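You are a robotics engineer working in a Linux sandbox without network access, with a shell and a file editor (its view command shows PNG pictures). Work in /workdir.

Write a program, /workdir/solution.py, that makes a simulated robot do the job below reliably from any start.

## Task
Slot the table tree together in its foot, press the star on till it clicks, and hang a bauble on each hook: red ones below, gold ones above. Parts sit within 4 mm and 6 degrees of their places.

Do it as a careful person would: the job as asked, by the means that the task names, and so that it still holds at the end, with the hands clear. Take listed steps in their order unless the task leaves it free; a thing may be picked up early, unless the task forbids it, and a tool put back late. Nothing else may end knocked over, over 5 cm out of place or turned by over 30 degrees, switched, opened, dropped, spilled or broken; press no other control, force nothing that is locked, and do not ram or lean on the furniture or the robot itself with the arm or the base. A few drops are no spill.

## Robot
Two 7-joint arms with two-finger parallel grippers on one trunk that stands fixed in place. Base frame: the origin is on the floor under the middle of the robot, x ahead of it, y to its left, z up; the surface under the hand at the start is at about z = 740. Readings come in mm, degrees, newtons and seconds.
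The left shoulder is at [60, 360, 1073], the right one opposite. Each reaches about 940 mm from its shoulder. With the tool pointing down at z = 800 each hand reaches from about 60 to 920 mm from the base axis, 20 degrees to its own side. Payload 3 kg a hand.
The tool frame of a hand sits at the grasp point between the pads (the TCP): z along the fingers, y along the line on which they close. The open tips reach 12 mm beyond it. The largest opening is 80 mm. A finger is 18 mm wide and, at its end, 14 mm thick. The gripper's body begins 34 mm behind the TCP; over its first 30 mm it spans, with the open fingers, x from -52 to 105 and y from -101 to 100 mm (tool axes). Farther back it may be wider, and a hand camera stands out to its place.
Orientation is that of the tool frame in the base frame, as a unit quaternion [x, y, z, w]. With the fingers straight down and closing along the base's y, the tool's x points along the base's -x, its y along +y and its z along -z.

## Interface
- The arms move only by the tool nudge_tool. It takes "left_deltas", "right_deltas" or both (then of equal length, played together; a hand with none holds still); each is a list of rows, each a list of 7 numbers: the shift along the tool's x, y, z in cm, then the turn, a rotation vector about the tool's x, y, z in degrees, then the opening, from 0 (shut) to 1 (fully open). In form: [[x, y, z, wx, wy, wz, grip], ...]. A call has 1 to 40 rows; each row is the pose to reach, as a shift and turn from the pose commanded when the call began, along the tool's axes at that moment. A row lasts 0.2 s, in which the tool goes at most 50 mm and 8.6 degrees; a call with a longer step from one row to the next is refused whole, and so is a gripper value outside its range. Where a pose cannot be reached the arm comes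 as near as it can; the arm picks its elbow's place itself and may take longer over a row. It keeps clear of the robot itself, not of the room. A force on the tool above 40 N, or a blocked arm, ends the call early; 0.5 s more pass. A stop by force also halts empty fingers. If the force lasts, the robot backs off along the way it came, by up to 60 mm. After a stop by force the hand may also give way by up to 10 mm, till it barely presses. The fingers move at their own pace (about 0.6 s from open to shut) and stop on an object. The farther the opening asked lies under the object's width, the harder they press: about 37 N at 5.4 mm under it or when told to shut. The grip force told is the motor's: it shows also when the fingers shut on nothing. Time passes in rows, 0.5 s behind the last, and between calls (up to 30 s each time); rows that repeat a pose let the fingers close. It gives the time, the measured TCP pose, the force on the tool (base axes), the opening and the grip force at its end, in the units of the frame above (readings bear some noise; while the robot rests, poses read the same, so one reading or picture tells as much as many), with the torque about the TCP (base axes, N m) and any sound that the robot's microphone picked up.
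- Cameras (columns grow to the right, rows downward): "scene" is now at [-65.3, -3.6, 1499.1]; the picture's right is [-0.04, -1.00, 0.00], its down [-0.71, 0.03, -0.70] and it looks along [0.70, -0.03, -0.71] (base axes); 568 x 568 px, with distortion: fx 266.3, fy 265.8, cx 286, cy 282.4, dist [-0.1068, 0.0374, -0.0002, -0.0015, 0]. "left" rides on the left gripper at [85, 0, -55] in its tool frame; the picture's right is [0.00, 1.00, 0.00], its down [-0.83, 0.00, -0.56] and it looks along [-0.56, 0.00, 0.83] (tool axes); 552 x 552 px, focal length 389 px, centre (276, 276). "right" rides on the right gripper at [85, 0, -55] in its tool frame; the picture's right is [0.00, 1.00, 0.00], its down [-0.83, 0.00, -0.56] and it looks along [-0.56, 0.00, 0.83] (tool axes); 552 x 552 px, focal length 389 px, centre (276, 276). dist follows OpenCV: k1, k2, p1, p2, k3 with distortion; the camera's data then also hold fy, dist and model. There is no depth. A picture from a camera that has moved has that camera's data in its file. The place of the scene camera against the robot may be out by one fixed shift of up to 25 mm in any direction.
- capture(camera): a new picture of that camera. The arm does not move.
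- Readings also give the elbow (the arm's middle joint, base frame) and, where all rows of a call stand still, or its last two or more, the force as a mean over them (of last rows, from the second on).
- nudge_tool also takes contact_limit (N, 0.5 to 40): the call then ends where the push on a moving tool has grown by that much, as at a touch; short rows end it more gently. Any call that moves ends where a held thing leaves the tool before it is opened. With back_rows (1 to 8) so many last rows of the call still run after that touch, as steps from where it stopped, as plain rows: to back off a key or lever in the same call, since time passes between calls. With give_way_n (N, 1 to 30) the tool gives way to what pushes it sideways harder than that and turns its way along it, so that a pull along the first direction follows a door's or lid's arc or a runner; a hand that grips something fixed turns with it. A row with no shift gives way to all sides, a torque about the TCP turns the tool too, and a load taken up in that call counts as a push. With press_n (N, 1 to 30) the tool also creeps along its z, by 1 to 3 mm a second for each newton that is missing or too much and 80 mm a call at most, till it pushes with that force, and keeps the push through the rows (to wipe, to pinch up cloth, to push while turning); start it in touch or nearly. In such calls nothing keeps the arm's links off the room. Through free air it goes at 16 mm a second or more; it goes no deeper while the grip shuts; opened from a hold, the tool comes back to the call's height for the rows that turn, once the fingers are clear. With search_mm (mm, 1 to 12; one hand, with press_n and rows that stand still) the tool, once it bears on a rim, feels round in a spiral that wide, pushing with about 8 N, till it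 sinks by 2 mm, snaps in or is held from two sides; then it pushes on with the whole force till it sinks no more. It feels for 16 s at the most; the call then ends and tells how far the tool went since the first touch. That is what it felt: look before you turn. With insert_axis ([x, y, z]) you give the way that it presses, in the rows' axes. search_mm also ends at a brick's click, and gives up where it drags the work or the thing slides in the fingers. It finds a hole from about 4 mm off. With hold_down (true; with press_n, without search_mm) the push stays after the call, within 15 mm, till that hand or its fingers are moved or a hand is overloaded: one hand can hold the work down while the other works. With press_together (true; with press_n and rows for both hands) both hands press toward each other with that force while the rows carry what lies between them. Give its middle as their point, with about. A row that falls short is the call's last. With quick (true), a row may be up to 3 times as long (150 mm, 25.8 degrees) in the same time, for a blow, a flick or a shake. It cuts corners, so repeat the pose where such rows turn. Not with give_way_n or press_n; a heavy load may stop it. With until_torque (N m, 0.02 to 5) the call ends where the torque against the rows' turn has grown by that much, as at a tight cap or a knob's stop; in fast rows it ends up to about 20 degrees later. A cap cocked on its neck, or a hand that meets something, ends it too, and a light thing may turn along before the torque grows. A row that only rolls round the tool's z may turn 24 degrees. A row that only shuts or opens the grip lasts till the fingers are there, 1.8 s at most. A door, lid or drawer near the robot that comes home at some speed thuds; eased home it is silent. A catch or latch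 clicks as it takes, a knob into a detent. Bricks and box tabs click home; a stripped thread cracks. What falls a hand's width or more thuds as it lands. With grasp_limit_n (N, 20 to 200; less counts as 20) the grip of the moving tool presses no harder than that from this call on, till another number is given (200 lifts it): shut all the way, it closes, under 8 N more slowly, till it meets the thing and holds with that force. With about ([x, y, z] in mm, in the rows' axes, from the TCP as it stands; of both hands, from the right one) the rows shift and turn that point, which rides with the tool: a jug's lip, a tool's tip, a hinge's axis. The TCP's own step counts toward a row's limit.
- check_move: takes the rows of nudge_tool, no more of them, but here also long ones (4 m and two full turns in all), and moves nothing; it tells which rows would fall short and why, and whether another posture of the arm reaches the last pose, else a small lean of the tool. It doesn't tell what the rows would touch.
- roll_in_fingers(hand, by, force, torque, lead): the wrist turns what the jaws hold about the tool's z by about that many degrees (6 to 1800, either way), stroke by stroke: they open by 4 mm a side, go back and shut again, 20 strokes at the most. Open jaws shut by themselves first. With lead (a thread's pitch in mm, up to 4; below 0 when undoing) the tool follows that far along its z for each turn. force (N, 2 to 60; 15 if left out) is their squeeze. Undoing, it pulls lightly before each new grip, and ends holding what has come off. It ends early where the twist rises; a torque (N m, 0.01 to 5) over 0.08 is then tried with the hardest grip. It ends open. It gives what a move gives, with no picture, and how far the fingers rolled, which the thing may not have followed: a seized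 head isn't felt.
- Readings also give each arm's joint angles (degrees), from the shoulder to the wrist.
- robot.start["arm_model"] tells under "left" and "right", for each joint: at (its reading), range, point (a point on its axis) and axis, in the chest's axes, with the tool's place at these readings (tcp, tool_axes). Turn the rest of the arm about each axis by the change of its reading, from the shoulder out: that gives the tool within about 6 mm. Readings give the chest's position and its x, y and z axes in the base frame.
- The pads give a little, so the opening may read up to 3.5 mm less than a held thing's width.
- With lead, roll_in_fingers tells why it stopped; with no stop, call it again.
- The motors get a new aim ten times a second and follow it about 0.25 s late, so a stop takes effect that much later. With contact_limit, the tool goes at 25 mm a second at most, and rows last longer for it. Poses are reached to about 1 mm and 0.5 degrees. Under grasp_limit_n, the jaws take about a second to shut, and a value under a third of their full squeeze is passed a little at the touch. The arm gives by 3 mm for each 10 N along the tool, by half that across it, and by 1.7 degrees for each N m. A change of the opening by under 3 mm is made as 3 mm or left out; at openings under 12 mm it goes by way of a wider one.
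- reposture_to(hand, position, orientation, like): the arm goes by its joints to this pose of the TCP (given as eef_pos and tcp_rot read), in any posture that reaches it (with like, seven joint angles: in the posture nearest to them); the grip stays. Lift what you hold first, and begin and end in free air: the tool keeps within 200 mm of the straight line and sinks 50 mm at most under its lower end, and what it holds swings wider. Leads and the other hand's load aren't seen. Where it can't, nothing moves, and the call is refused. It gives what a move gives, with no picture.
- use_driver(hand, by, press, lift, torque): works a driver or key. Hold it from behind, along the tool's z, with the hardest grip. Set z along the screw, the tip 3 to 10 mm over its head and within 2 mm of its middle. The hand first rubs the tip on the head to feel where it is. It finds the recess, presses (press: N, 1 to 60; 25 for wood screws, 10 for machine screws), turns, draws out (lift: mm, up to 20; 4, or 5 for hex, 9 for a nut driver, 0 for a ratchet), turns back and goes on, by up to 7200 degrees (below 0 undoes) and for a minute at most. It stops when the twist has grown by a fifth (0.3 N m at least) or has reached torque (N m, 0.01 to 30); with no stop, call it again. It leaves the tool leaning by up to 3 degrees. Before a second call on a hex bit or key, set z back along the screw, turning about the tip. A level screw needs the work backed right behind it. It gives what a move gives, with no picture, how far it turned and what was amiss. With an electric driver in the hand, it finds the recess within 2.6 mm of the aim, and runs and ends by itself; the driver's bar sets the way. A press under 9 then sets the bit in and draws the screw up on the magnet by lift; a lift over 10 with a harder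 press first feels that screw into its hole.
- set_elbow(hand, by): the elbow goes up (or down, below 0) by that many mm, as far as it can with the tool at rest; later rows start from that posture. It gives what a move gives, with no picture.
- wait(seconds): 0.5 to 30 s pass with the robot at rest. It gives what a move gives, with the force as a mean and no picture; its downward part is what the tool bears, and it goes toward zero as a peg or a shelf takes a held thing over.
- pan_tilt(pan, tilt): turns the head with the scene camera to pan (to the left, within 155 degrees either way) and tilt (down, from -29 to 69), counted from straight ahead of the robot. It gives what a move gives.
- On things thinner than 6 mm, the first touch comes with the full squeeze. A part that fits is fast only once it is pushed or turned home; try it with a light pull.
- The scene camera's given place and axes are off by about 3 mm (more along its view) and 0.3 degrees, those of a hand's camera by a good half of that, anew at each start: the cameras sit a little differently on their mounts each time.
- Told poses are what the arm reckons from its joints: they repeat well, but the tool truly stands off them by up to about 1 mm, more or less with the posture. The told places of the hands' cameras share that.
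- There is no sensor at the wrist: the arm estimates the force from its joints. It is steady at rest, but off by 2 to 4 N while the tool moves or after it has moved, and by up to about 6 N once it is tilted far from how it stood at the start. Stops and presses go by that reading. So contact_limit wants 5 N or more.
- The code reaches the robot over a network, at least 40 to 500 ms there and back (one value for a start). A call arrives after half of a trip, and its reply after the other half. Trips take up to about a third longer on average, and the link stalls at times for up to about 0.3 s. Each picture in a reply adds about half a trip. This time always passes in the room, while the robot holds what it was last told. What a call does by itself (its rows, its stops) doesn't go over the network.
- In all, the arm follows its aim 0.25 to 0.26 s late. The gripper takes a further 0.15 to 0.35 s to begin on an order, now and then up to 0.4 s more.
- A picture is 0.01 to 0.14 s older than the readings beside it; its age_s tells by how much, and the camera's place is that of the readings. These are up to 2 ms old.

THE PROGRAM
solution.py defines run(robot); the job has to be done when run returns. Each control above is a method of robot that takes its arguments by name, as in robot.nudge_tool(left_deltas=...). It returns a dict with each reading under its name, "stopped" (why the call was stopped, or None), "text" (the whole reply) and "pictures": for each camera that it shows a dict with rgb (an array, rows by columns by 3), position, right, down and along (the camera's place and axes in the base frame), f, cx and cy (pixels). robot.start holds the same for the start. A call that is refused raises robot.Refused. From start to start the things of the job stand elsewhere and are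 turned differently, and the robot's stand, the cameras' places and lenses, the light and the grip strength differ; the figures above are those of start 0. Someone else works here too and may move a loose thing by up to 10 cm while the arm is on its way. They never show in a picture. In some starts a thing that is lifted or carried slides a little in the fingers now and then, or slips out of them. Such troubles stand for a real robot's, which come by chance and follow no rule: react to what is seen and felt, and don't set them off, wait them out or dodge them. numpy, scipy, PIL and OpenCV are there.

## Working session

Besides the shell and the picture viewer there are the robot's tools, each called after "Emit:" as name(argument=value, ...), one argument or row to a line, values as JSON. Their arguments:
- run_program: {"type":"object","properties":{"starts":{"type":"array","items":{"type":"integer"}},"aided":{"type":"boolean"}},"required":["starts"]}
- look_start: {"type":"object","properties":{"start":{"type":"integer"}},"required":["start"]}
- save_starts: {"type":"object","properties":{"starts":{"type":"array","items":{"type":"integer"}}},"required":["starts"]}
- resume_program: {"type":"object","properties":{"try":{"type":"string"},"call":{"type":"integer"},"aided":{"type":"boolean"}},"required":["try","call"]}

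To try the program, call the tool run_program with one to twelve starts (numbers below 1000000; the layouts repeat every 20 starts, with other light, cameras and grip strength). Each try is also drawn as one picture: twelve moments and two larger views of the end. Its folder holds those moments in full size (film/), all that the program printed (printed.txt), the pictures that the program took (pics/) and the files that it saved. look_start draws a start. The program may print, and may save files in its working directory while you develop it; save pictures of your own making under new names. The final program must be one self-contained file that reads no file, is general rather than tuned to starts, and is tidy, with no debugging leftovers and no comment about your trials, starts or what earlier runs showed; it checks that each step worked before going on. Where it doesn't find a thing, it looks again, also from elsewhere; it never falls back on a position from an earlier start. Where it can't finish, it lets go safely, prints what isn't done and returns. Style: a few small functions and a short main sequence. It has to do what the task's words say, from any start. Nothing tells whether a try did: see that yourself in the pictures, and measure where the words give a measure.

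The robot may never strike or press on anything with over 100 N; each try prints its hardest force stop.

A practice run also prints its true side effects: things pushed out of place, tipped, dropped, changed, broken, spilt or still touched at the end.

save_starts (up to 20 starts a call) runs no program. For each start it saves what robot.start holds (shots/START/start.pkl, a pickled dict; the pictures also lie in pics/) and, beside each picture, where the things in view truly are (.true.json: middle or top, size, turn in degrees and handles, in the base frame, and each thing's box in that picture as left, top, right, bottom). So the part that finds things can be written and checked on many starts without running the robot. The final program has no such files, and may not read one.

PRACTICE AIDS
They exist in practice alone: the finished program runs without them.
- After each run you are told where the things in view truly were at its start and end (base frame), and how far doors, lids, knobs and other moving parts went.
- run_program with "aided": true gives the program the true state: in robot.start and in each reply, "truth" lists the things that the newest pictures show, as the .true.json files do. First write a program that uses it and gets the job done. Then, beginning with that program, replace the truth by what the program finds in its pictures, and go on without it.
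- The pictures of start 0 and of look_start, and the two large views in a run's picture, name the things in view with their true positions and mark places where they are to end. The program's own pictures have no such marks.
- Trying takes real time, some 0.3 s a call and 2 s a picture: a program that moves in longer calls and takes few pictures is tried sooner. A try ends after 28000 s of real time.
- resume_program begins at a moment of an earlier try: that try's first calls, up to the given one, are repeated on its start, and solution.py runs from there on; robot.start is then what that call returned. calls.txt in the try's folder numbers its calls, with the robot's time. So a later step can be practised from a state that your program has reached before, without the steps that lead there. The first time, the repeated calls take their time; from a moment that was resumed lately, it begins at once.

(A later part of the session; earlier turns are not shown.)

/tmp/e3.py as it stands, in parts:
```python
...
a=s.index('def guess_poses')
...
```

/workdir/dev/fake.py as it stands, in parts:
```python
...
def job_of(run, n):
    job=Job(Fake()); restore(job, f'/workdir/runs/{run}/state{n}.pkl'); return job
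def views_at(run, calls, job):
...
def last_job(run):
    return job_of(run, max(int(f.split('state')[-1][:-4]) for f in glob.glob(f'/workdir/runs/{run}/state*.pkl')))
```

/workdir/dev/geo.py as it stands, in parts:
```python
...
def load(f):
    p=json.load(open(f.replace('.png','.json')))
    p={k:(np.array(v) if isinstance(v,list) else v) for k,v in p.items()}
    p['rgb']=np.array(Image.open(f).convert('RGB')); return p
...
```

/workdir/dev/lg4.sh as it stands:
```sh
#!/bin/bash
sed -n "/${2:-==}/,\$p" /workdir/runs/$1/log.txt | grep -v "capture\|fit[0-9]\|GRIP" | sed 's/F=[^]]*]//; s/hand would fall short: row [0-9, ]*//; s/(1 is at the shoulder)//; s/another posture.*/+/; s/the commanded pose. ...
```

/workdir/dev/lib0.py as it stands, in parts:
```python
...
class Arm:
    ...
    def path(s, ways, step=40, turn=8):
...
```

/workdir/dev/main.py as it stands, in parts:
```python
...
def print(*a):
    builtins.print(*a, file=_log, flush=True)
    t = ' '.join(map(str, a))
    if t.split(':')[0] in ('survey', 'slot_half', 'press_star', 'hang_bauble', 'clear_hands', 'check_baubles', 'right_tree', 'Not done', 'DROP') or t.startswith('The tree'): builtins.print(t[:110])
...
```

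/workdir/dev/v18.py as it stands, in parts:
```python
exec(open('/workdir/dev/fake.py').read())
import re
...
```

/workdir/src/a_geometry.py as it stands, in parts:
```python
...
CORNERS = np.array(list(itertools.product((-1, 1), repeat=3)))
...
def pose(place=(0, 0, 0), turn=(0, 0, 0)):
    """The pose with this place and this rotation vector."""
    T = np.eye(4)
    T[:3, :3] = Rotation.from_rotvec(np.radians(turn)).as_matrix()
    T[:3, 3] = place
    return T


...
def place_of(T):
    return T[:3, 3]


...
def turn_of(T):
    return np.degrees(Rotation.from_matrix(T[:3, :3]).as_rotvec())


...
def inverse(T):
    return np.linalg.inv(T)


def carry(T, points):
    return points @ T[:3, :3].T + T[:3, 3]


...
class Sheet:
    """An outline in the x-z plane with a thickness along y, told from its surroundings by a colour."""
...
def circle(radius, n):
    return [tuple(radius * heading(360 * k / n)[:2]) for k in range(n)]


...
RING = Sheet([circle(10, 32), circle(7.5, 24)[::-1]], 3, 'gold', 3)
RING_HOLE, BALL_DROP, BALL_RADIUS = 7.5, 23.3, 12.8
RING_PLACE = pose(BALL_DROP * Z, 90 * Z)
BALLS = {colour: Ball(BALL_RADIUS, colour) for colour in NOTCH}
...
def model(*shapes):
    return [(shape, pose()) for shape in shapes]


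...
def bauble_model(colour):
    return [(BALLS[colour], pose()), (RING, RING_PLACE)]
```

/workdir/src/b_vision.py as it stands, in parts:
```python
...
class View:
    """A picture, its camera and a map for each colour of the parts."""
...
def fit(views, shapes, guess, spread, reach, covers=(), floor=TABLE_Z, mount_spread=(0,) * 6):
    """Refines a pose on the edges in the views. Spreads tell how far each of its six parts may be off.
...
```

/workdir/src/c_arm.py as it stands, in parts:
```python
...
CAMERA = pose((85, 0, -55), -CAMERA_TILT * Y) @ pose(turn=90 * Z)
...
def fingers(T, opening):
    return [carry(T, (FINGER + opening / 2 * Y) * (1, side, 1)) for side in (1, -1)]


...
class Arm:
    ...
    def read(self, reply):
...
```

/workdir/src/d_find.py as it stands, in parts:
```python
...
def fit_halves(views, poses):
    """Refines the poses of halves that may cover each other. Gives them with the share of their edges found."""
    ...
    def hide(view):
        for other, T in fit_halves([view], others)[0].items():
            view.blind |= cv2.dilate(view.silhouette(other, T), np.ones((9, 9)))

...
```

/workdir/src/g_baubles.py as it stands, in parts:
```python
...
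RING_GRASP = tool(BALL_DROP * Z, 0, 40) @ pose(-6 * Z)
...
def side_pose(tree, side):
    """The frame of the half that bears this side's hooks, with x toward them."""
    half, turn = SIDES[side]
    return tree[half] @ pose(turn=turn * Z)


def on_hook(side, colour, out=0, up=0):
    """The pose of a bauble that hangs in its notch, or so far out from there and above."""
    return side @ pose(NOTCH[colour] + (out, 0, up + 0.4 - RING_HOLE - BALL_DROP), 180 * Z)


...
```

```bash
cd /workdir && grep -n "==\|^hang" runs/081_start110/log.txt | cut -c1-100; awk '/== hang_bauble ..near., .gold/{f=1} f' runs/081_start110/log.txt | grep -v "capture\|elbow\|repost" | sed 's/the commanded pose.*//; s/ q=\[[^]]*\]//; s/  */ /g' | cut -c1-170 | head -70
```

```text
1:== survey [] call 0 t 0.0
33:== slot_half ['four'] call 40 t 52.8
78:== slot_half ['two'] call 85 t 129.0
127:== press_star [] call 134 t 214.0
171:== hang_bauble ['far', 'red'] call 171 t 270.9
217:hang_bauble: stopped in row 3 (right hand): the held thing left the tool; the commanded pose is 
263:== hang_bauble ['far', 'gold'] call 267 t 422.1
302:== hang_bauble ['left', 'red'] call 304 t 476.4
381:== hang_bauble ['left', 'gold'] call 386 t 606.7
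420:== hang_bauble ['near', 'red'] call 423 t 658.9
500:== hang_bauble ['near', 'gold'] call 507 t 789.7
544:== right_tree [] call 550 t 850.3
551:== check_baubles [] call 557 t 858.5
565:== clear_hands [] call 568 t 874.5
== hang_bauble ['near', 'gold'] call 507 t 789.7
 #509 t=792.9 r 10 p=[601.6, -144.8, 1019.3] F=[-1.6, 1.8, 1.7] w=79.5 
 #512 t=796.5 r 12 p=[549.8, -11.4, 1018.0] F=[-0.4, 0.0, 2.5] w=79.5 
 fit_halves 0.83 four [729.2 -22.3 745.7] yaw -128.4 tilt [0. 0.] two [729.8 -22.7 745.5] yaw 141.0 tilt [0. 0.]
 fit54 hangs gold n=1 share=0.00 [690.4 -71.3 845.3] yaw 51.6 tilt [-0. -0.]
 #516 t=800.4 r 11 p=[331.5, -117.1, 959.1] F=[-0.8, -0.1, 2.8] w=79.5 
 #519 t=804.2 r 13 p=[388.2, -201.8, 958.2] F=[-0.9, 0.8, 1.8] w=79.5 
 spot_baubles g[487. -69. 766.]y-142t1
 #522 t=808.4 r 11 p=[464.7, -71.8, 866.7] F=[-0.7, -0.1, 1.8] w=79.5 
 #525 t=811.7 r 11 p=[476.4, -89.6, 867.1] F=[-1.1, 1.4, 1.6] w=79.5 
 spot_baubles g[487. -70. 766.]y38t0
 #529 t=818.6 r 11 p=[445.9, -84.1, 839.6] F=[-0.9, 1.3, 2.2] w=34.0 
 fit55 take gold n=1 share=0.73 [487. -69.4 766.4] yaw 37.9 tilt [ 0. -0.]
 #531 t=820.4 r 4 p=[484.4, -71.5, 829.2] F=[-2.0, -0.1, 1.1] w=34.0 
 #532 t=822.9 r 9 {'contact_limit': 10} p=[484.3, -71.9, 793.6] F=[-1.3, 1.1, 3.0] w=34.0 
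 #533 GRIP right w=18.5 t=824.9 p=[484.3, -71.9, 793.7]
 #533 t=824.9 r 4 p=[484.3, -71.9, 793.7] F=[-1.2, 1.0, 3.0] w=18.5 
 #534 t=826.6 r 5 p=[483.9, -72.3, 853.7] F=[-1.3, 0.8, -0.5] w=18.5 
 #536 t=829.9 r 12 p=[489.7, -19.3, 1080.2] F=[0.6, -1.0, 1.9] w=18.5 
 #541 t=838.2 r 11 p=[654.1, -118.1, 887.3] F=[-1.0, 0.9, 1.8] w=18.1 
 fit56 sight_hook gold n=1 share=0.67 [ 655.8 -112.7 862.6] yaw 51.4 tilt [3.4 2.5]
 fit57 sight_hook green n=1 share=0.93 [729.5 -23.3 746.9] yaw 141.0 tilt [0. 0.]
 #543 t=839.9 r 4 p=[675.6, -90.5, 876.4] F=[-1.4, 1.4, 1.4] w=18.1 
 #544 t=841.8 r 6 p=[687.0, -76.5, 876.4] F=[-2.5, 1.3, 1.0] w=18.1 
 #545 t=843.5 r 5 p=[687.2, -77.8, 874.0] F=[-3.8, -0.1, 9.7] w=18.1 
 #546 t=844.6 r 2 p=[687.1, -76.7, 874.0] F=[-4.4, -1.8, 14.6] w=18.1 
 #547 t=847.3 r 4 p=[687.2, -77.2, 874.5] F=[-1.9, 1.9, 1.7] w=32.2 
 #548 t=849.2 r 6 p=[643.4, -130.0, 897.7] F=[-0.4, 1.6, 0.4] w=32.2 
 #549 t=850.3 r 2 p=[643.9, -132.8, 903.8] F=[-0.8, 1.9, 0.0] w=32.2 
 fit58 hangs gold n=1 share=0.92 [692.1 -70.5 847.4] yaw 51.6 tilt [-0. -0.]
== right_tree [] call 550 t 850.3
 #552 t=853.5 r 10 p=[602.5, -145.6, 1020.1] F=[0.2, 0.4, 1.5] w=79.9 
 #556 t=858.5 r 12 p=[550.1, -11.5, 1019.2] F=[-0.7, 0.1, 2.1] w=79.9 
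 fit_halves 0.80 four [729.4 -21.4 746. ] yaw -128.2 tilt [-0.1 0.1] two [729.9 -22.2 746.6] yaw 141.6 tilt [ 0. -0.]
== check_baubles [] call 557 t 858.5
 #559 t=862.2 r 12 p=[369.2, -310.7, 1049.0] F=[0.3, 0.6, 1.4] w=79.9 
 #561 t=866.0 l 15 p=[623.7, 119.8, 973.9] F=[1.3, 3.8, 1.3] w=79.5 
 #565 t=870.4 l 9 p=[567.0, 48.6, 972.8] F=[-2.0, 2.0, -0.2] w=79.5 
 #568 t=874.5 l 15 p=[369.8, 429.6, 1051.4] F=[-0.7, -0.5, -0.2] w=79.5 
 fit59 hangs red n=1 share=0.92 [778.1 38.4 785.2] yaw -128.2 tilt [-0.1 0.1]
 fit60 hangs gold n=1 share=1.00 [767.8 26.8 845. ] yaw -128.2 tilt [-0.1 0.1]
 fit61 hangs red n=1 share=0.89 [669.2 23.8 785.4] yaw -38.4 tilt [-0. 0.]
 fit62 hangs gold n=1 share=0.56 [680.9 16.7 845.9] yaw -38.4 tilt [-0. 0.]
 fit63 hangs red n=1 share=0.88 [682.2 -82.3 785. ] yaw 51.8 tilt [ 0.1 -0.1]
 fit64 hangs gold n=1 share=1.00 [688. -73.6 848.1] yaw 51.8 tilt [ 0.1 -0.1]
== clear_hands [] call 568 t 874.5
The tree is done.
```

```bash
cd /workdir && ls runs/081_start110/pics/*.png | tail -9 | tr '\n' ' '; cat dev/fake.py; python - <<'E'
import re,glob
for f in sorted(glob.glob('/workdir/runs/0[3-9]*/log.txt')):
    L=open(f).read().splitlines(); out=[]
    for i,l in enumerate(L):
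        if 'sight_hook gold' in l or 'sight_hook red' in l:
            mv=[x for x in L[i+1:i+9] if re.search(r'#\d+ t=',x)]
            fz=[float(re.search(r'F=\[[^,]*,[^,]*, ([^]]*)\]',x)[1]) for x in mv if 'w=1' in x]
            w0=[x for x in L[max(0,i-12):i] if 'GRIP' in x]
            w0=float(re.search(r'w=(\S+)',w0[-1])[1]) if w0 else 0
            w1=float(re.search(r'w=(\S+)',mv[0])[1]) if mv else 0
            if fz and (max(fz)>5 or abs(w0-w1)>0.15): out.append(f'w {w0}->{w1} Fz {fz} '+re.search(r'share=\S+',l)[0]+' '+l.split('tilt')[1])
    z=[float(re.search(r'\[\s*\S+\s+\S+\s+([\d.]+)',l)[1]) for l in L[-9:] if 'hangs' in l]
    z=[round((v-785)%60 if (v-785)%60<30 else (v-785)%60-60,1) for v in z]
    if out or (z and max(z)>1.8): print(f.split('/')[3], out, z)
E
```

```text
runs/081_start110/pics/574_right.png runs/081_start110/pics/577_right.png runs/081_start110/pics/582_right.png runs/081_start110/pics/594_right.png runs/081_start110/pics/602_right.png runs/081_start110/pics/606_right.png runs/081_start110/pics/610_right.png runs/081_start110/pics/616_left.png runs/081_start110/pics/619_left.png exec(open('/workdir/dev/v1.py').read())
import builtins, os; P=builtins.print
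_m=open('/workdir/dev/main.py').read()
exec(_m[_m.index('NAMES ='):_m.index('def print')]+_m[_m.index('def restore'):_m.index('def succeeds')])
class Fake:
    start=pickle.load(open('/workdir/shots/0/start.pkl','rb'))
def job_of(run, n):
    job=Job(Fake()); restore(job, f'/workdir/runs/{run}/state{n}.pkl'); return job
def views_at(run, calls, job):
    caps = [int(l.split()[0][1:]) for l in open(f'/workdir/runs/{run}/log.txt') if ' capture' in l]
    pics = sorted((f for f in glob.glob(f'/workdir/runs/{run}/pics/*.png') if not os.path.basename(f).startswith('000')), key=lambda f: int(os.path.basename(f).split('_')[0]))
    out = []
    for c in calls:
        f = pics[caps.index(c)]; arm = job.right if 'right' in f else job.left
        v = View(load(f), arm.mount)
        T = v.told @ inverse(CAMERA)
        for points in fingers(T, 80): v.hide((points[:, None] + 2 * CORNERS).reshape(-1, 3))
        out.append(v)
    return out
def last_job(run):
    return job_of(run, max(int(f.split('state')[-1][:-4]) for f in glob.glob(f'/workdir/runs/{run}/state*.pkl')))
030_start24 ['w 18.6->79.9 Fz [-2.2] share=0.54  [ 3.5 -0.5]', 'w 0->79.9 Fz [0.8] share=0.54  [-0.4 -0.2]', 'w 0->79.9 Fz [1.3] share=0.51  [ 1.2 -0.9]', 'w 0->79.9 Fz [0.2, -0.4] share=0.55  [ 0.3 -1.3]'] []
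030_start25 ['w 18.5->18.7 Fz [-1.5, 1.5, 0.3] share=0.40  [-0.1 -1.2]'] []
034_start32 ['w 18.5->18.5 Fz [1.0, 0.1, 5.9] share=0.37  [-1.3 -2.3]'] []
034_start36 ['w 18.5->18.5 Fz [1.3, 0.1, 5.1] share=0.53  [-0.1 -2.5]'] []
038_start30 ['w 18.2->18.5 Fz [-0.8, -1.8, -0.8] share=0.61  [-0.1 -1. ]'] []
042_start20 ['w 18.5->18.2 Fz [0.1, 0.8, 1.5] share=0.61  [ 1.6 -0.1]'] []
042_start23 [] [1.1, 2.0, 1.2]
050_start23 ['w 18.4->18.6 Fz [2.8, 0.4, 2.9] share=0.50  [ 3.3 -1.9]'] []
057_start22 ['w 18.6->18.3 Fz [0.6, 0.1, 1.0] share=0.52  [-0.5 -0.6]', 'w 18.6->18.3 Fz [-0.6, 0.0, 1.2] share=0.53  [-0.8 -0. ]'] [-1.3, -0.9, -1.5, -0.7, -1.0, -0.2]
057_start26 ['w 18.7->18.5 Fz [-0.7, -1.8, -0.4] share=0.37  [-0.5 -0.3]', 'w 18.7->18.5 Fz [-1.1, -1.4, -0.3] share=0.41  [ 0.4 -0.5]'] [-1.5, -1.5, -3.8, -3.5, -0.6, -1.1]
057_start27 ['w 18.4->18.6 Fz [-1.1, -1.6, -0.6] share=0.64  [1.9 0.2]'] [1.5, 1.9, 0.3, 0.8, 2.0, 2.0, 2.0]
057_start29 [] [0.8, 1.0, 1.0, 1.9, 1.0, 1.0, 1.0]
062_start21 ['w 18.8->18.5 Fz [0.5, -0.9, -1.4] share=0.56  [ 1.5 -1.4]'] [-0.5, -0.3, -0.7, 0.0, 0.8, 0.8, -0.1]
062_start24 [] [0.0, 2.5, -0.6, 0.6, 0.3, 1.6]
062_start27 [] [1.6, 1.2, 1.3, 1.4, 2.5, 2.1]
062_start33 [] [1.0, -0.1, -0.2, -0.3, 2.5, 2.5, 0.0]
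063_start33 [] [1.2, 0.0, 0.4, -0.5, 2.1, 2.1, -0.3]
067_start30 ['w 18.5->18.2 Fz [-0.6, -0.5, 0.4] share=0.56  [-1.3 -1.7]'] [0.2, 0.4, 0.2, 0.5, 0.4, 0.4]
067_start31 ['w 18.6->18.2 Fz [-1.4, -0.7, 0.0] share=0.37  [1.2 0.3]', 'w 18.6->18.2 Fz [0.0, -0.6, -0.6] share=0.38  [1.5 2.6]'] [-0.7, -0.4, -0.4, -0.5, 0.3, 0.0]
067_start34 [] [1.2, 0.9, 2.2, 2.3, 1.3, 1.5]
067_start36 [] [0.7, 0.9, -0.3, 2.2, 0.3, 0.4]
080_start42 ['w 18.6->18.4 Fz [0.7, 0.3, 1.6] share=0.67  [ 2.1 -0.2]'] [-0.2, 0.6, -1.2, -0.6, -0.1, 1.2]
080_start47 ['w 18.7->18.4 Fz [2.7, 1.4, 1.3] share=0.47  [-0.3  0.1]'] [0.1, 0.6, 0.0, 0.8, -0.1, 1.0]
081_start110 ['w 18.5->18.5 Fz [1.2, 0.5, 7.5] share=0.67  [ 1.9 -1.7]', 'w 18.5->18.5 Fz [2.1, 1.1, 6.1] share=0.70  [ 1.  -2.1]', 'w 18.5->18.1 Fz [1.4, 1.0, 9.7, 14.6] share=0.67  [3.4 2.5]'] [0.2, 0.0, 0.4, 0.9, 0.0, 3.1]
081_start117 [] [-0.1, 0.4, -0.1, 1.3, 1.1, 1.9]
081_start119 ['w 18.6->18.4 Fz [-0.3, 0.0, -0.2] share=0.51  [-1.3 -0.8]', 'w 18.6->18.4 Fz [-1.8, -1.4, -2.9] share=0.64  [-0.  -0.7]'] [-0.7, -0.7, -0.8, -0.1, -0.6, -0.6]
```

```bash
cd /workdir && grep -n "sight_hook\|#5[0-4][0-9] capture" runs/081_start110/log.txt | cut -c1-120 | tail -22; cat > /tmp/a.py <<'E'
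exec(open('/workdir/dev/fake.py').read())
run='081_start110'
caps = [int(l.split()[0][1:]) for l in open(f'/workdir/runs/{run}/log.txt') if ' capture' in l]
pics = sorted((f for f in glob.glob(f'/workdir/runs/{run}/pics/*.png') if not os.path.basename(f).startswith('000')), key=lambda f: int(os.path.basename(f).split('_')[0]))
L=open(f'/workdir/runs/{run}/log.txt').read().splitlines()
cs=[int(L[i-1].split()[0][1:]) for i,l in enumerate(L) if 'sight_hook gold' in l]
ims=[cv2.imread(pics[caps.index(c)]) for c in cs[-2:]]
cv2.imwrite('/tmp/a.png', np.hstack([cv2.resize(im[100:480,130:420],None,fx=2,fy=2,interpolation=cv2.INTER_CUBIC) for im in ims]))
P(cs,[pics[caps.index(c)] for c in cs])
E
python /tmp/a.py
```

```text
255:  fit28 sight_hook green n=1 share=0.97 [726.5 -24.  747.4] yaw -62.0 tilt [-0.1  0.1]
293:  fit32 sight_hook gold n=1 share=0.63 [623.9 -76.2 859.8] yaw 26.8 tilt [-0.9 -2.1]
294:  fit33 sight_hook green n=1 share=0.97 [727.1 -25.6 745.1] yaw -62.2 tilt [-0.1  0.1]
372:  fit39 sight_hook red n=1 share=0.70 [625.2 -78.1 860.9] yaw 27.5 tilt [ 1.  -2.1]
373:  fit40 sight_hook green n=1 share=0.97 [728.5 -23.5 747.3] yaw -61.7 tilt [-0.1  0. ]
411:  fit44 sight_hook gold n=1 share=0.61 [625.4 -77.3 861.5] yaw 27.4 tilt [ 0.6 -1.4]
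412:  fit45 sight_hook green n=1 share=0.94 [729.3 -23.4 747.5] yaw -61.0 tilt [-0.   0.1]
490:  #501 capture {'camera': 'right'}
491:  fit51 sight_hook red n=1 share=0.63 [ 658.  -113.3  862.6] yaw 51.4 tilt [-1.  -1.7]
492:  fit52 sight_hook green n=1 share=0.92 [729.3 -23.4 745.6] yaw 141.1 tilt [-0.1 -0. ]
498:  #507 capture {'camera': 'right'}
502:  #510 capture {'camera': 'right'}
504:  #513 capture {'camera': 'right'}
506:  #514 capture {'camera': 'right'}
509:  #517 capture {'camera': 'right'}
511:  #520 capture {'camera': 'right'}
514:  #523 capture {'camera': 'right'}
516:  #526 capture {'camera': 'right'}
520:  #530 capture {'camera': 'right'}
532:  #542 capture {'camera': 'right'}
533:  fit56 sight_hook gold n=1 share=0.67 [ 655.8 -112.7  862.6] yaw 51.4 tilt [3.4 2.5]
534:  fit57 sight_hook green n=1 share=0.93 [729.5 -23.3 746.9] yaw 141.0 tilt [0. 0.]
[298, 417, 542] ['/workdir/runs/081_start110/pics/339_right.png', '/workdir/runs/081_start110/pics/464_right.png', '/workdir/runs/081_start110/pics/594_right.png']
```

View /tmp/a.png

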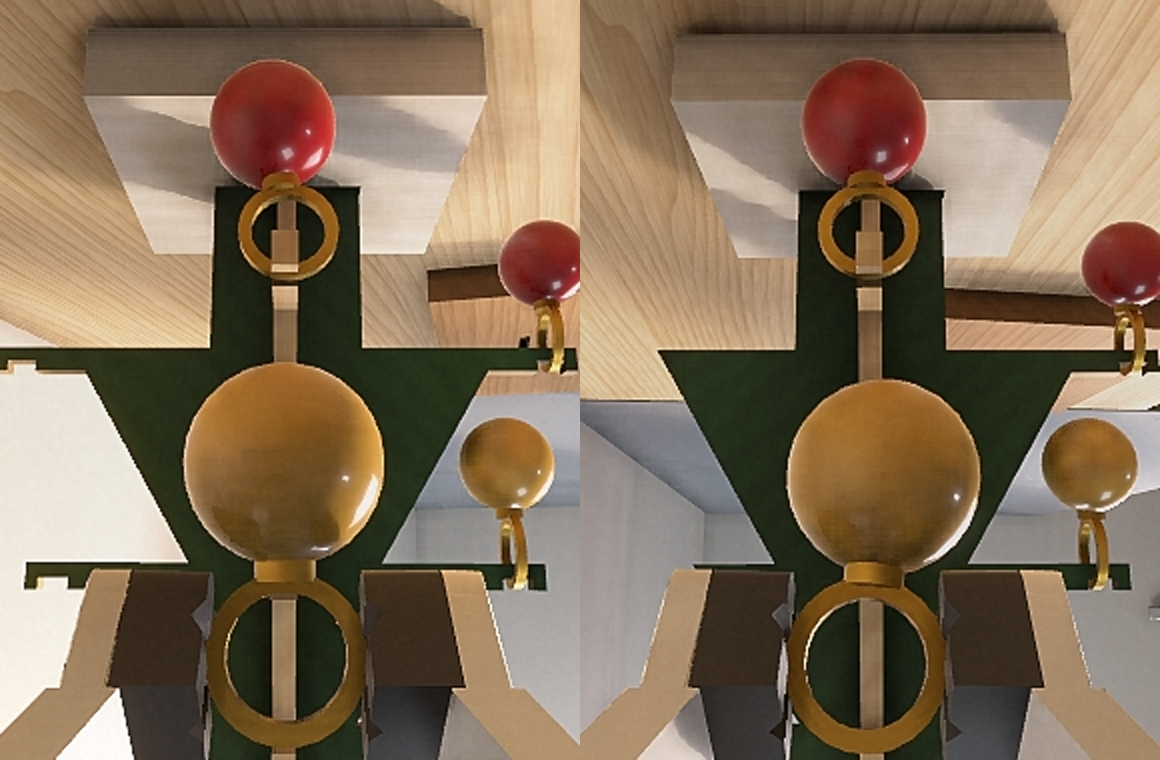

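```bash
cd /workdir && cat > dev/v19.py <<'E'
exec(open('/workdir/dev/fake.py').read())
import re
def pics_of(run):
    caps = [int(l.split()[0][1:]) for l in open(f'/workdir/runs/{run}/log.txt') if ' capture' in l]
    pics = sorted((f for f in glob.glob(f'/workdir/runs/{run}/pics/*.png') if not os.path.basename(f).startswith('000')), key=lambda f: int(os.path.basename(f).split('_')[0]))
    return dict(zip(caps,pics))
if __name__=='__main__':
  for run in sorted(os.path.basename(r) for r in glob.glob('/workdir/runs/08[01]*')):
    L=open(f'/workdir/runs/{run}/log.txt').read().splitlines(); pics=pics_of(run); job=last_job(run); out=[]
    for i,l in enumerate(L):
        m=re.search(r'sight_hook (gold|red)',l)
        if not m: continue
        v=View(load(pics[int(L[i-1].split()[0][1:])]), job.right.mount); T=v.told@inverse(CAMERA)
        for points in fingers(T, 18.5): v.hide((points[:, None] + 2 * CORNERS).reshape(-1, 3))
        ring=T@inverse(RING_GRASP)@pose(BALL_DROP*Z)
        shapes=[(s, pose(-BALL_DROP*Z)@loc) for s,loc in bauble_model(m[1])]
        seen,share,_=max((fit([v],shapes,ring@pose(turn=t*Y),(1.5,1,2,5,8,0),5) for t in (0,-15,15)),key=lambda f:f[1])
        D=inverse(ring)@seen
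        out.append(f'{m[1][0]} {share:.2f} {place_of(D).round(1)[[0,2]].tolist()} p{turn_of(D)[1]:.0f} top{carry(D,7.5*Z)[0]:.1f}')
    if out: P(run[4:], ' | '.join(out))
E
python dev/v19.py
```

```text
start41 r 0.51 [-1.5, 0.8] p3 top-1.0 | g 0.56 [-1.4, 1.4] p0 top-1.4 | r 0.42 [-1.7, 0.7] p8 top-0.6 | g 0.55 [-1.8, 1.8] p-4 top-2.3 | r 0.53 [-1.8, 1.1] p1 top-1.7 | g 0.55 [-1.2, -0.8] p-4 top-1.7
start42 r 0.73 [-0.9, -0.4] p-8 top-1.9 | g 0.78 [-1.1, 1.6] p-8 top-2.1 | r 0.69 [-1.1, -0.1] p-6 top-1.8 | g 0.75 [-1.7, 1.3] p-6 top-2.4 | r 0.70 [-1.4, 0.2] p-7 top-2.3 | g 0.69 [-1.0, 0.1] p-7 top-1.9
start44 r 0.53 [-0.8, 0.8] p6 top-0.0 | g 0.59 [-0.6, 1.6] p2 top-0.2 | r 0.56 [-0.7, 0.4] p-2 top-1.0 | g 0.53 [-3.3, 1.5] p-1 top-3.4 | r 0.57 [-1.1, 0.0] p-6 top-1.9 | g 0.59 [-1.2, 0.7] p2 top-1.0
start47 r 0.53 [-1.0, -0.8] p-6 top-1.8 | g 0.65 [-1.1, 0.5] p-1 top-1.2 | r 0.51 [-0.1, -0.8] p-4 top-0.6 | g 0.65 [-1.0, 0.1] p-7 top-1.9 | r 0.52 [-0.9, 0.6] p-6 top-1.6 | g 0.62 [-1.1, -0.5] p-6 top-1.9
start101 r 0.42 [0.2, -0.2] p-2 top-0.0 | g 0.56 [-1.6, -0.0] p-4 top-2.1 | r 0.38 [-0.5, 0.7] p-2 top-0.8 | g 0.57 [-0.1, 0.1] p-3 top-0.5 | r 0.44 [-1.0, -0.5] p-6 top-1.8 | g 0.59 [-0.6, -0.3] p-4 top-1.1
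start107 r 0.50 [-1.1, -0.6] p-7 top-2.0 | g 0.52 [-1.0, -0.2] p-5 top-1.6 | r 0.46 [-1.3, 1.2] p-6 top-2.1 | g 0.57 [-0.1, -0.1] p-3 top-0.5 | r 0.47 [-0.3, 0.3] p-3 top-0.6 | g 0.58 [-0.3, -0.1] p-2 top-0.6
start110 r 0.75 [-2.4, 1.7] p-4 top-2.9 | g 0.65 [-1.6, -0.2] p-3 top-2.0 | r 0.72 [-1.9, 1.3] p-4 top-2.5 | g 0.65 [-2.2, 1.5] p-3 top-2.6 | r 0.68 [-1.5, 1.1] p-5 top-2.1 | g 0.75 [1.6, 2.6] p-3 top1.2
start114 r 0.42 [-1.1, 2.4] p5 top-0.5 | g 0.53 [-0.5, 1.0] p-2 top-0.8 | r 0.42 [-1.6, -0.5] p-3 top-1.9 | g 0.49 [-1.0, 0.4] p-5 top-1.7 | r 0.49 [-0.3, 0.4] p-2 top-0.5 | g 0.62 [-0.9, -0.2] p-6 top-1.7
start117 r 0.61 [-0.4, 0.2] p-1 top-0.5 | g 0.59 [-1.0, -0.5] p-2 top-1.2 | r 0.62 [-1.1, -0.4] p-6 top-1.9 | g 0.65 [-1.3, -0.2] p-5 top-2.0 | r 0.50 [-1.5, 0.6] p-1 top-1.6 | g 0.63 [-2.0, 0.8] p-5 top-2.7
start119 r 0.58 [-1.7, -0.1] p-4 top-2.2 | g 0.57 [-2.2, 1.6] p-3 top-2.6 | r 0.58 [-1.0, -0.0] p-5 top-1.7 | g 0.56 [-2.0, 1.1] p-4 top-2.5 | r 0.69 [-0.2, -0.5] p-4 top-0.7 | g 0.61 [-0.8, -0.9] p-6 top-1.6
```

```bash
cd /workdir && cat > dev/v20.py <<'E'
exec(open('/workdir/dev/v19.py').read().replace("if __name__=='__main__'","if 0"))
for run in sorted(os.path.basename(r) for r in glob.glob('/workdir/runs/08[01]*')):
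    L=open(f'/workdir/runs/{run}/log.txt').read().splitlines(); out=[]
    for i,l in enumerate(L):
        if not (l.startswith('== hang') or l.startswith('== right')): continue
        n=int(l.split('call ')[1].split()[0]); job=job_of(run,n)
        if not job.hung: continue
        cs=[int(x.split()[0][1:]) for x in L[i:i+30] if ' capture' in x][:2]
        views=views_at(run,cs,job)
        tree,share=fit_halves(views,job.tree)
        side,colour=job.hung[-1]
        place=on_hook(side_pose(tree,side),colour)
        seen,sh,_=fit(views,model(BALLS[colour]),place,(3,3,3,0,0,0),6,tree.items())
        out.append(f'{sh:.2f} {place_of(inverse(place)@seen).round(1).tolist()}')
    if out: P(run[4:], ' | '.join(out))
E
python dev/v20.py
```

```text
  fit_halves 0.81 four [701.8  13.8 745.6] yaw 44.7 tilt [ 0.1 -0. ] two [701.8  13.1 745.7] yaw -45.3 tilt [-0.1  0. ]
  fit_halves 0.72 four [701.7  14.2 745.7] yaw 44.8 tilt [ 0.1 -0.1] two [701.7  13.4 745.5] yaw -45.4 tilt [-0.1 -0. ]
  fit_halves 0.78 four [701.7  13.4 745.5] yaw -42.8 tilt [-0.1  0. ] two [701.9  14.2 745.7] yaw -133.5 tilt [-0.1  0.1]
  fit_halves 0.67 four [701.7  13.5 745.5] yaw -42.9 tilt [-0.1  0. ] two [701.8  14.3 745.8] yaw -133.4 tilt [-0.1  0. ]
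  fit_halves 0.84 four [698.8  14.9 745.8] yaw -143.9 tilt [2.6 0. ] two [698.5  14.4 746.7] yaw 125.5 tilt [0.1 2.9]
  fit_halves 0.78 four [699.1  15.1 745.9] yaw -143.8 tilt [2.5 0.1] two [698.7  14.4 746.8] yaw 125.5 tilt [0.1 2.9]
start41 0.91 [0.9, -1.6, -0.2] | 0.78 [0.3, -2.4, -0.7] | 0.92 [-1.9, -0.6, -0.6] | 0.76 [0.8, -0.8, -0.5] | 0.94 [0.7, -0.4, -0.3] | 0.82 [0.3, -0.7, -0.3]
  fit_halves 0.73 four [706.8  -2.1 746. ] yaw 38.5 tilt [-0.1  0. ] two [706.9  -2.4 746.3] yaw -50.7 tilt [ 0.1 -0.1]
  fit_halves 0.65 four [707.  -2. 746.] yaw 38.5 tilt [-0.1  0. ] two [707.1  -2.4 746.4] yaw -50.8 tilt [ 0.1 -0.2]
  fit_halves 0.66 four [706.6  -2.9 746.7] yaw -49.3 tilt [ 0.2 -0.1] two [706.4  -3.2 746.3] yaw -140.8 tilt [ 0.1 -0.1]
  fit_halves 0.60 four [706.9  -2.9 746.6] yaw -49.4 tilt [ 0.2 -0.2] two [706.6  -3.  746.2] yaw -140.8 tilt [ 0.1 -0.1]
  fit_halves 0.70 four [706.5  -3.2 746.1] yaw -140.6 tilt [ 0.1 -0. ] two [706.6  -3.4 746.1] yaw 128.1 tilt [-0.1  0.2]
  fit_halves 0.63 four [706.5  -3.  746.1] yaw -140.6 tilt [ 0.1 -0. ] two [706.5  -3.3 746.3] yaw 128.1 tilt [-0.1  0.2]
start42 0.82 [1.1, -0.9, 0.0] | 0.61 [0.9, -0.1, -0.5] | 0.84 [-0.1, -0.1, -0.4] | 0.62 [-0.3, -0.3, -0.8] | 0.84 [0.6, 0.2, -0.7] | 0.92 [-1.1, -1.8, 0.1]
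  fit_halves 0.73 four [721.1   6.4 746.1] yaw 22.5 tilt [ 0.2 -0.1] two [719.8   6.4 745.7] yaw -65.6 tilt [-0.2  0.3]
  fit_halves 0.62 four [720.6   6.  746. ] yaw 22.5 tilt [0.2 0. ] two [719.8   6.4 745.7] yaw -65.7 tilt [-0.2  0.3]
  fit_halves 0.67 four [718.9   6.9 745.6] yaw -64.9 tilt [-0.2  0.3] two [719.7   6.9 745.9] yaw -156.4 tilt [-0.2  0.1]
  fit_halves 0.62 four [718.9   6.9 745.7] yaw -64.8 tilt [-0.1  0.4] two [719.8   7.1 746. ] yaw -156.4 tilt [-0.3  0.2]
  fit_halves 0.75 four [719.8   6.9 745.6] yaw -147.4 tilt [-0.2  0.1] two [719.6   7.2 745.7] yaw 122.6 tilt [-0.1 -0.3]
  fit_halves 0.72 four [719.9   6.9 745.9] yaw -147.8 tilt [-0.1  0.1] two [719.5   7.5 746.1] yaw 122.7 tilt [-0.  -0.3]
start44 0.92 [0.2, -2.6, 0.2] | 0.76 [1.2, -2.0, -0.1] | 0.93 [1.4, -2.8, 0.0] | 0.66 [0.5, -2.1, 0.3] | 0.94 [0.3, -2.7, 0.2] | 0.64 [-0.2, -1.7, 0.2]
  fit_halves 0.83 four [675.2   3.7 745. ] yaw 13.8 tilt [-0.1  0.1] two [675.4   3.4 745.1] yaw -75.0 tilt [ 0.  -0.2]
  fit_halves 0.73 four [675.7   3.9 745.5] yaw 13.6 tilt [-0. -0.] two [675.6   3.5 745.3] yaw -74.9 tilt [ 0.  -0.2]
  fit_halves 0.77 four [675.5   2.4 745. ] yaw -73.2 tilt [ 0.  -0.2] two [675.4   2.5 745. ] yaw -163.8 tilt [ 0.2 -0.1]
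  fit_halves 0.68 four [675.6   2.5 745.3] yaw -73.1 tilt [ 0.  -0.2] two [675.6   3.  745.5] yaw -163.8 tilt [ 0.1 -0.1]
  fit_halves 0.85 four [678.2   1.8 745.3] yaw -113.8 tilt [ 0.2 -0.2] two [678.    2.  745.8] yaw 155.4 tilt [0.1 0.1]
  fit_halves 0.00 four [678.2   1.8 745.3] yaw -113.8 tilt [ 0.2 -0.2] two [678.7   2.9 745.8] yaw 155.4 tilt [-0.2  0.1]
start47 0.94 [0.2, 0.3, -0.0] | 0.79 [-0.8, -2.3, -0.1] | 0.92 [-0.6, 0.4, 0.1] | 0.62 [0.1, -1.3, -0.6] | 0.91 [0.0, 0.5, -0.1] | 0.59 [0.6, -1.2, 0.7]
  fit_halves 0.84 four [703.2  13.4 746.5] yaw 44.9 tilt [-0.  -0.1] two [703.4  13.  746. ] yaw -44.7 tilt [-0.1 -0.1]
  fit_halves 0.74 four [703.   13.5 746.6] yaw 44.9 tilt [ 0. -0.] two [703.4  13.2 746.4] yaw -44.7 tilt [-0.  -0.1]
  fit_halves 0.81 four [702.9  13.  746. ] yaw -42.9 tilt [-0.1 -0.1] two [703.   13.2 746.5] yaw -134.1 tilt [-0.  0.]
  fit_halves 0.70 four [703.   13.2 746.3] yaw -42.7 tilt [-0.  -0.1] two [703.1  13.3 746.3] yaw -134.3 tilt [0. 0.]
  fit_halves 0.82 four [704.   12.2 746.3] yaw -144.7 tilt [0. 0.] two [704.3  12.3 746.3] yaw 124.2 tilt [-0.1  0.1]
  fit_halves 0.78 four [703.8  12.1 746.2] yaw -144.6 tilt [-0.  0.] two [704.1  12.2 746.2] yaw 124.3 tilt [-0.1  0.1]
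start101 0.93 [-0.6, 0.1, -0.7] | 0.89 [0.9, -1.6, -0.2] | 0.92 [0.3, 0.2, -0.5] | 0.91 [-0.4, 0.1, -0.2] | 0.96 [-0.3, -2.0, -0.2] | 0.88 [-1.2, -0.6, -0.1]
  fit_halves 0.84 four [674.7   3.9 746.1] yaw 14.4 tilt [-0.1  0.1] two [675.3   3.6 746. ] yaw -75.0 tilt [ 0.2 -0.1]
  fit_halves 0.78 four [674.6   3.9 746.2] yaw 14.4 tilt [-0.   0.1] two [675.2   3.3 746.2] yaw -75.0 tilt [ 0.2 -0.1]
  fit_halves 0.80 four [674.    2.4 746. ] yaw -72.7 tilt [-0.  -0.1] two [673.9   2.4 745.9] yaw -164.0 tilt [ 0.1 -0.1]
  fit_halves 0.71 four [674.5   2.7 746.1] yaw -72.7 tilt [-0.  -0.1] two [674.7   3.  745.9] yaw -164.0 tilt [0. 0.]
  fit_halves 0.81 four [677.9   0.3 746.7] yaw -114.3 tilt [ 0.2 -0.1] two [677.8   0.5 745.9] yaw 154.6 tilt [ 0.1 -0. ]
  fit_halves 0.77 four [678.1   0.2 746.6] yaw -114.3 tilt [ 0.2 -0.1] two [678.1   0.4 746.1] yaw 154.6 tilt [0.1 0.1]
start107 0.92 [-0.7, -1.2, 0.2] | 0.89 [-1.5, 0.0, -0.2] | 0.94 [-1.5, 0.1, 0.1] | 0.77 [0.4, -1.7, -0.2] | 0.93 [-0.4, -1.0, -0.7] | 0.83 [-0.1, -2.4, -0.2]
  fit_halves 0.76 four [728.5 -23.3 745.8] yaw 26.5 tilt [-0.  -0.1] two [727.4 -22.9 746. ] yaw -62.2 tilt [-0.1  0.1]
  fit_halves 0.68 four [729.1 -23.  745.5] yaw 26.8 tilt [ 0.  -0.2] two [727.9 -23.3 745.6] yaw -63.1 tilt [-0.2  0. ]
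  fit_halves 0.72 four [729.2 -22.4 745.8] yaw -61.0 tilt [-0.   0.1] two [730.1 -22.4 745.5] yaw -152.6 tilt [0.  0.1]
  fit_halves 0.64 four [729.1 -22.6 746.1] yaw -61.0 tilt [0.  0.1] two [730.  -22.7 745.8] yaw -152.6 tilt [-0.   0.2]
  fit_halves 0.83 four [729.2 -22.3 745.7] yaw -128.4 tilt [0. 0.] two [729.8 -22.7 745.5] yaw 141.0 tilt [0. 0.]
  fit_halves 0.80 four [729.4 -21.4 746. ] yaw -128.2 tilt [-0.1  0.1] two [729.9 -22.2 746.6] yaw 141.6 tilt [ 0. -0.]
start110 0.98 [0.1, -2.7, 0.3] | 0.78 [0.4, -2.0, 0.4] | 0.96 [-0.2, -2.8, 0.4] | 0.80 [1.5, -2.1, 0.0] | 0.95 [-0.8, -1.4, -0.9] | 0.74 [-3.8, 0.0, 2.4]
  fit_halves 0.79 four [723.9 -11.2 746.3] yaw 36.9 tilt [-0.  -0.1] two [723.5 -11.9 746.2] yaw -53.4 tilt [-0.1 -0.1]
  fit_halves 0.70 four [723.7 -11.4 746.7] yaw 36.9 tilt [ 0.1 -0.1] two [723.4 -12.1 746.6] yaw -53.4 tilt [-0.  -0.1]
  fit_halves 0.76 four [723.4 -11.8 746.5] yaw -61.3 tilt [-0.1  0. ] two [724.  -11.3 746.5] yaw -151.7 tilt [-0.   0.1]
  fit_halves 0.71 four [723.4 -11.6 746.6] yaw -61.5 tilt [-0.1 -0. ] two [723.9 -11.  746.6] yaw -151.5 tilt [-0.   0.2]
  fit_halves 0.83 four [722.1 -10.7 746.6] yaw -136.4 tilt [-0.1 -0.1] two [722.4 -11.  746.5] yaw 133.0 tilt [0.  0.1]
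  fit_halves 0.77 four [722.  -10.6 746.7] yaw -136.3 tilt [-0.1 -0. ] two [722.5 -10.9 746.5] yaw 133.0 tilt [0.  0.1]
start114 0.93 [-0.2, -2.4, -0.4] | 0.93 [0.4, -2.4, -0.0] | 0.96 [1.7, -1.0, -0.2] | 0.96 [0.0, -0.6, 0.2] | 0.93 [0.0, -1.0, -0.7] | 0.69 [-0.3, -0.2, -1.0]
  fit_halves 0.81 four [717.9 -27.2 745.7] yaw 20.3 tilt [-0.1  0.1] two [717.9 -27.4 745.8] yaw -68.7 tilt [-0.2 -0.1]
  fit_halves 0.75 four [717.2 -27.2 745.8] yaw 20.3 tilt [-0.   0.2] two [717.4 -27.3 746. ] yaw -68.9 tilt [-0.1 -0.1]
  fit_halves 0.74 four [714.9 -27.7 745.9] yaw -66.9 tilt [-0.1 -0. ] two [715.3 -27.8 745.8] yaw -158.3 tilt [ 0.1 -0.1]
  fit_halves 0.71 four [714.8 -28.1 746.3] yaw -67.0 tilt [-0.  -0.1] two [715.  -28.  746.2] yaw -158.3 tilt [ 0.  -0.1]
  fit_halves 0.71 four [715.5 -28.7 745.6] yaw -138.9 tilt [-0.  -0.2] two [715.6 -28.9 746.3] yaw 130.6 tilt [0. 0.]
  fit_halves 0.66 four [716.3 -28.6 746. ] yaw -138.8 tilt [ 0. -0.] two [716.1 -28.9 746.2] yaw 130.4 tilt [0.1 0.1]
start117 0.94 [0.2, -0.3, -0.1] | 0.84 [-0.1, -2.1, 0.0] | 0.93 [-0.9, -0.1, -0.1] | 0.95 [-1.3, -1.0, 0.1] | 0.94 [0.3, -2.5, 0.2] | 0.93 [-0.8, -2.3, 0.4]
  fit_halves 0.76 four [730.5   1.8 745.9] yaw 42.1 tilt [0. 0.] two [730.3   2.1 746.3] yaw -46.9 tilt [0.1 0. ]
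  fit_halves 0.64 four [730.5   2.  746. ] yaw 42.6 tilt [-0. -0.] two [730.4   2.  746. ] yaw -47.0 tilt [ 0.1 -0. ]
  fit_halves 0.74 four [730.8   1.8 746.3] yaw -50.8 tilt [ 0.1 -0. ] two [731.2   1.8 746.1] yaw -141.5 tilt [ 0. -0.]
  fit_halves 0.64 four [730.9   1.8 745.9] yaw -50.8 tilt [ 0.1 -0. ] two [731.2   2.  745.8] yaw -141.6 tilt [-0.  0.]
  fit_halves 0.75 four [731.6   2.4 746.2] yaw -173.5 tilt [ 0.  -0.1] two [731.9   2.3 746.3] yaw 97.6 tilt [-0.1 -0. ]
  fit_halves 0.61 four [731.5   2.5 746.1] yaw -173.5 tilt [-0.1 -0.1] two [731.7   2.1 746.4] yaw 97.5 tilt [-0.1  0. ]
start119 0.95 [1.2, -2.3, 0.5] | 0.74 [0.4, 0.1, -0.4] | 0.93 [0.1, 0.1, 0.2] | 0.93 [0.0, -2.0, 0.2] | 0.92 [-1.1, -0.1, -0.2] | 0.75 [0.6, -2.2, 0.1]
```

```bash
cd /workdir && cat > dev/v21.py <<'E'
exec(open('/workdir/dev/v19.py').read().replace("if __name__=='__main__'","if 0"))
R12=Sheet([circle(10.35, 12), circle(7.76, 12)[::-1]], 3, 'gold', 1.3)
R16=Sheet([circle(10.2, 32), circle(7.65, 24)[::-1]], 3, 'gold', 1)
A=[];ims=[]
for run in sorted(os.path.basename(r) for r in glob.glob('/workdir/runs/08[01]*')):
    L=open(f'/workdir/runs/{run}/log.txt').read().splitlines(); pics=pics_of(run); job=last_job(run); out=[]
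    for i,l in enumerate(L):
        m=re.search(r'sight_hook (gold|red)',l)
        if not m: continue
        f=pics[int(L[i-1].split()[0][1:])]
        v=View(load(f), job.right.mount); T=v.told@inverse(CAMERA)
        for points in fingers(T, 18.5): v.hide((points[:, None] + 2 * CORNERS).reshape(-1, 3))
        b=T@inverse(RING_GRASP); row=[]
        for shapes in ([(RING,RING_PLACE)],[(R12,RING_PLACE)],[(R16,RING_PLACE)],model(BALLS[m[1]])):
            seen,share,_=fit([v],shapes,b,(3,1.5,3,0,0,0),5)
            row+=[place_of(inverse(b)@seen)[0],share]
        A.append(row); out.append(' '.join(f'{x:.1f}' for x in row[::2]))
    if out: P(run[4:], ' | '.join(out)); ims.append(cv2.resize(cv2.imread(f)[370:490,215:335],None,fx=2,fy=2,interpolation=cv2.INTER_CUBIC))
P(np.mean(A,0).round(2),np.std(A,0).round(2))
cv2.imwrite('/tmp/a.png',np.vstack([np.hstack(ims[:5]),np.hstack(ims[5:10])]))
E
python dev/v21.py
```

```text
start41 -1.9 -4.3 -3.3 1.2 | -3.1 -2.7 -3.4 0.5 | -3.9 -5.2 -3.5 1.4 | -1.2 -0.3 0.4 1.8 | -2.2 -3.6 -0.8 2.5 | -4.0 -4.1 -2.5 1.5
start42 -3.8 -3.4 -3.1 3.0 | -3.6 -3.7 -3.6 4.0 | -4.0 -0.3 -2.8 3.0 | -1.7 -1.3 -1.3 2.1 | -5.2 -3.9 -3.7 2.5 | -1.2 -1.6 -1.0 3.0
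start44 -3.8 0.6 -3.2 2.1 | -0.9 1.0 0.1 1.9 | -1.4 -4.0 -0.1 3.4 | -1.9 -3.0 -2.8 0.7 | -4.8 -3.8 -3.0 2.2 | -1.1 0.4 -0.6 1.0
start47 -0.4 0.8 1.3 4.8 | -1.5 -0.8 -0.3 1.8 | -0.6 -0.6 0.8 4.4 | -2.5 -3.2 -1.1 2.8 | -4.4 -2.3 -2.8 8.2 | -1.7 -3.3 -3.3 3.1
start101 -0.3 -0.6 1.4 3.9 | 0.3 1.1 1.8 2.3 | -4.1 0.6 -2.6 4.1 | 0.6 3.4 2.1 3.5 | 0.0 2.7 0.2 3.6 | -0.1 -0.8 1.2 2.5
start107 -0.5 -0.7 -0.7 2.7 | -1.2 -0.7 -0.1 2.2 | -1.4 -0.3 0.0 2.3 | -0.4 1.1 0.7 2.6 | -3.5 -2.7 -2.5 5.1 | -0.7 -0.4 0.7 3.0
start110 -1.6 0.8 -0.0 1.5 | -1.5 -0.8 0.3 1.2 | -0.9 1.0 -1.0 3.5 | -0.5 0.5 1.0 1.1 | -0.6 1.2 1.0 2.5 | -0.4 1.3 1.4 4.9
start114 -3.8 -3.4 -2.2 3.1 | -3.4 -1.0 -2.6 3.9 | -2.2 -0.2 -2.6 2.5 | -0.3 -0.6 0.3 2.8 | -0.8 -2.9 -2.9 4.2 | -0.5 -3.2 -1.6 3.2
start117 -3.2 1.3 -1.8 5.1 | -5.6 -4.2 -3.9 3.8 | -1.6 1.4 -0.2 4.6 | -4.8 -4.5 -3.7 3.7 | -2.7 -2.8 -0.8 3.6 | -5.2 -4.3 -3.5 2.6
start119 -0.1 -2.9 1.4 2.8 | -0.9 -0.2 0.0 1.7 | -4.3 -2.9 -2.9 3.0 | -0.4 1.0 0.4 3.0 | -4.2 -2.6 -2.5 2.4 | -3.7 -3.4 -2.5 2.3
[-2.1  0.8 -1.4  0.8 -1.2  0.8  2.9  0.5] [1.7 0.1 2.1 0.1 1.8 0.1 1.3 0.1]
```

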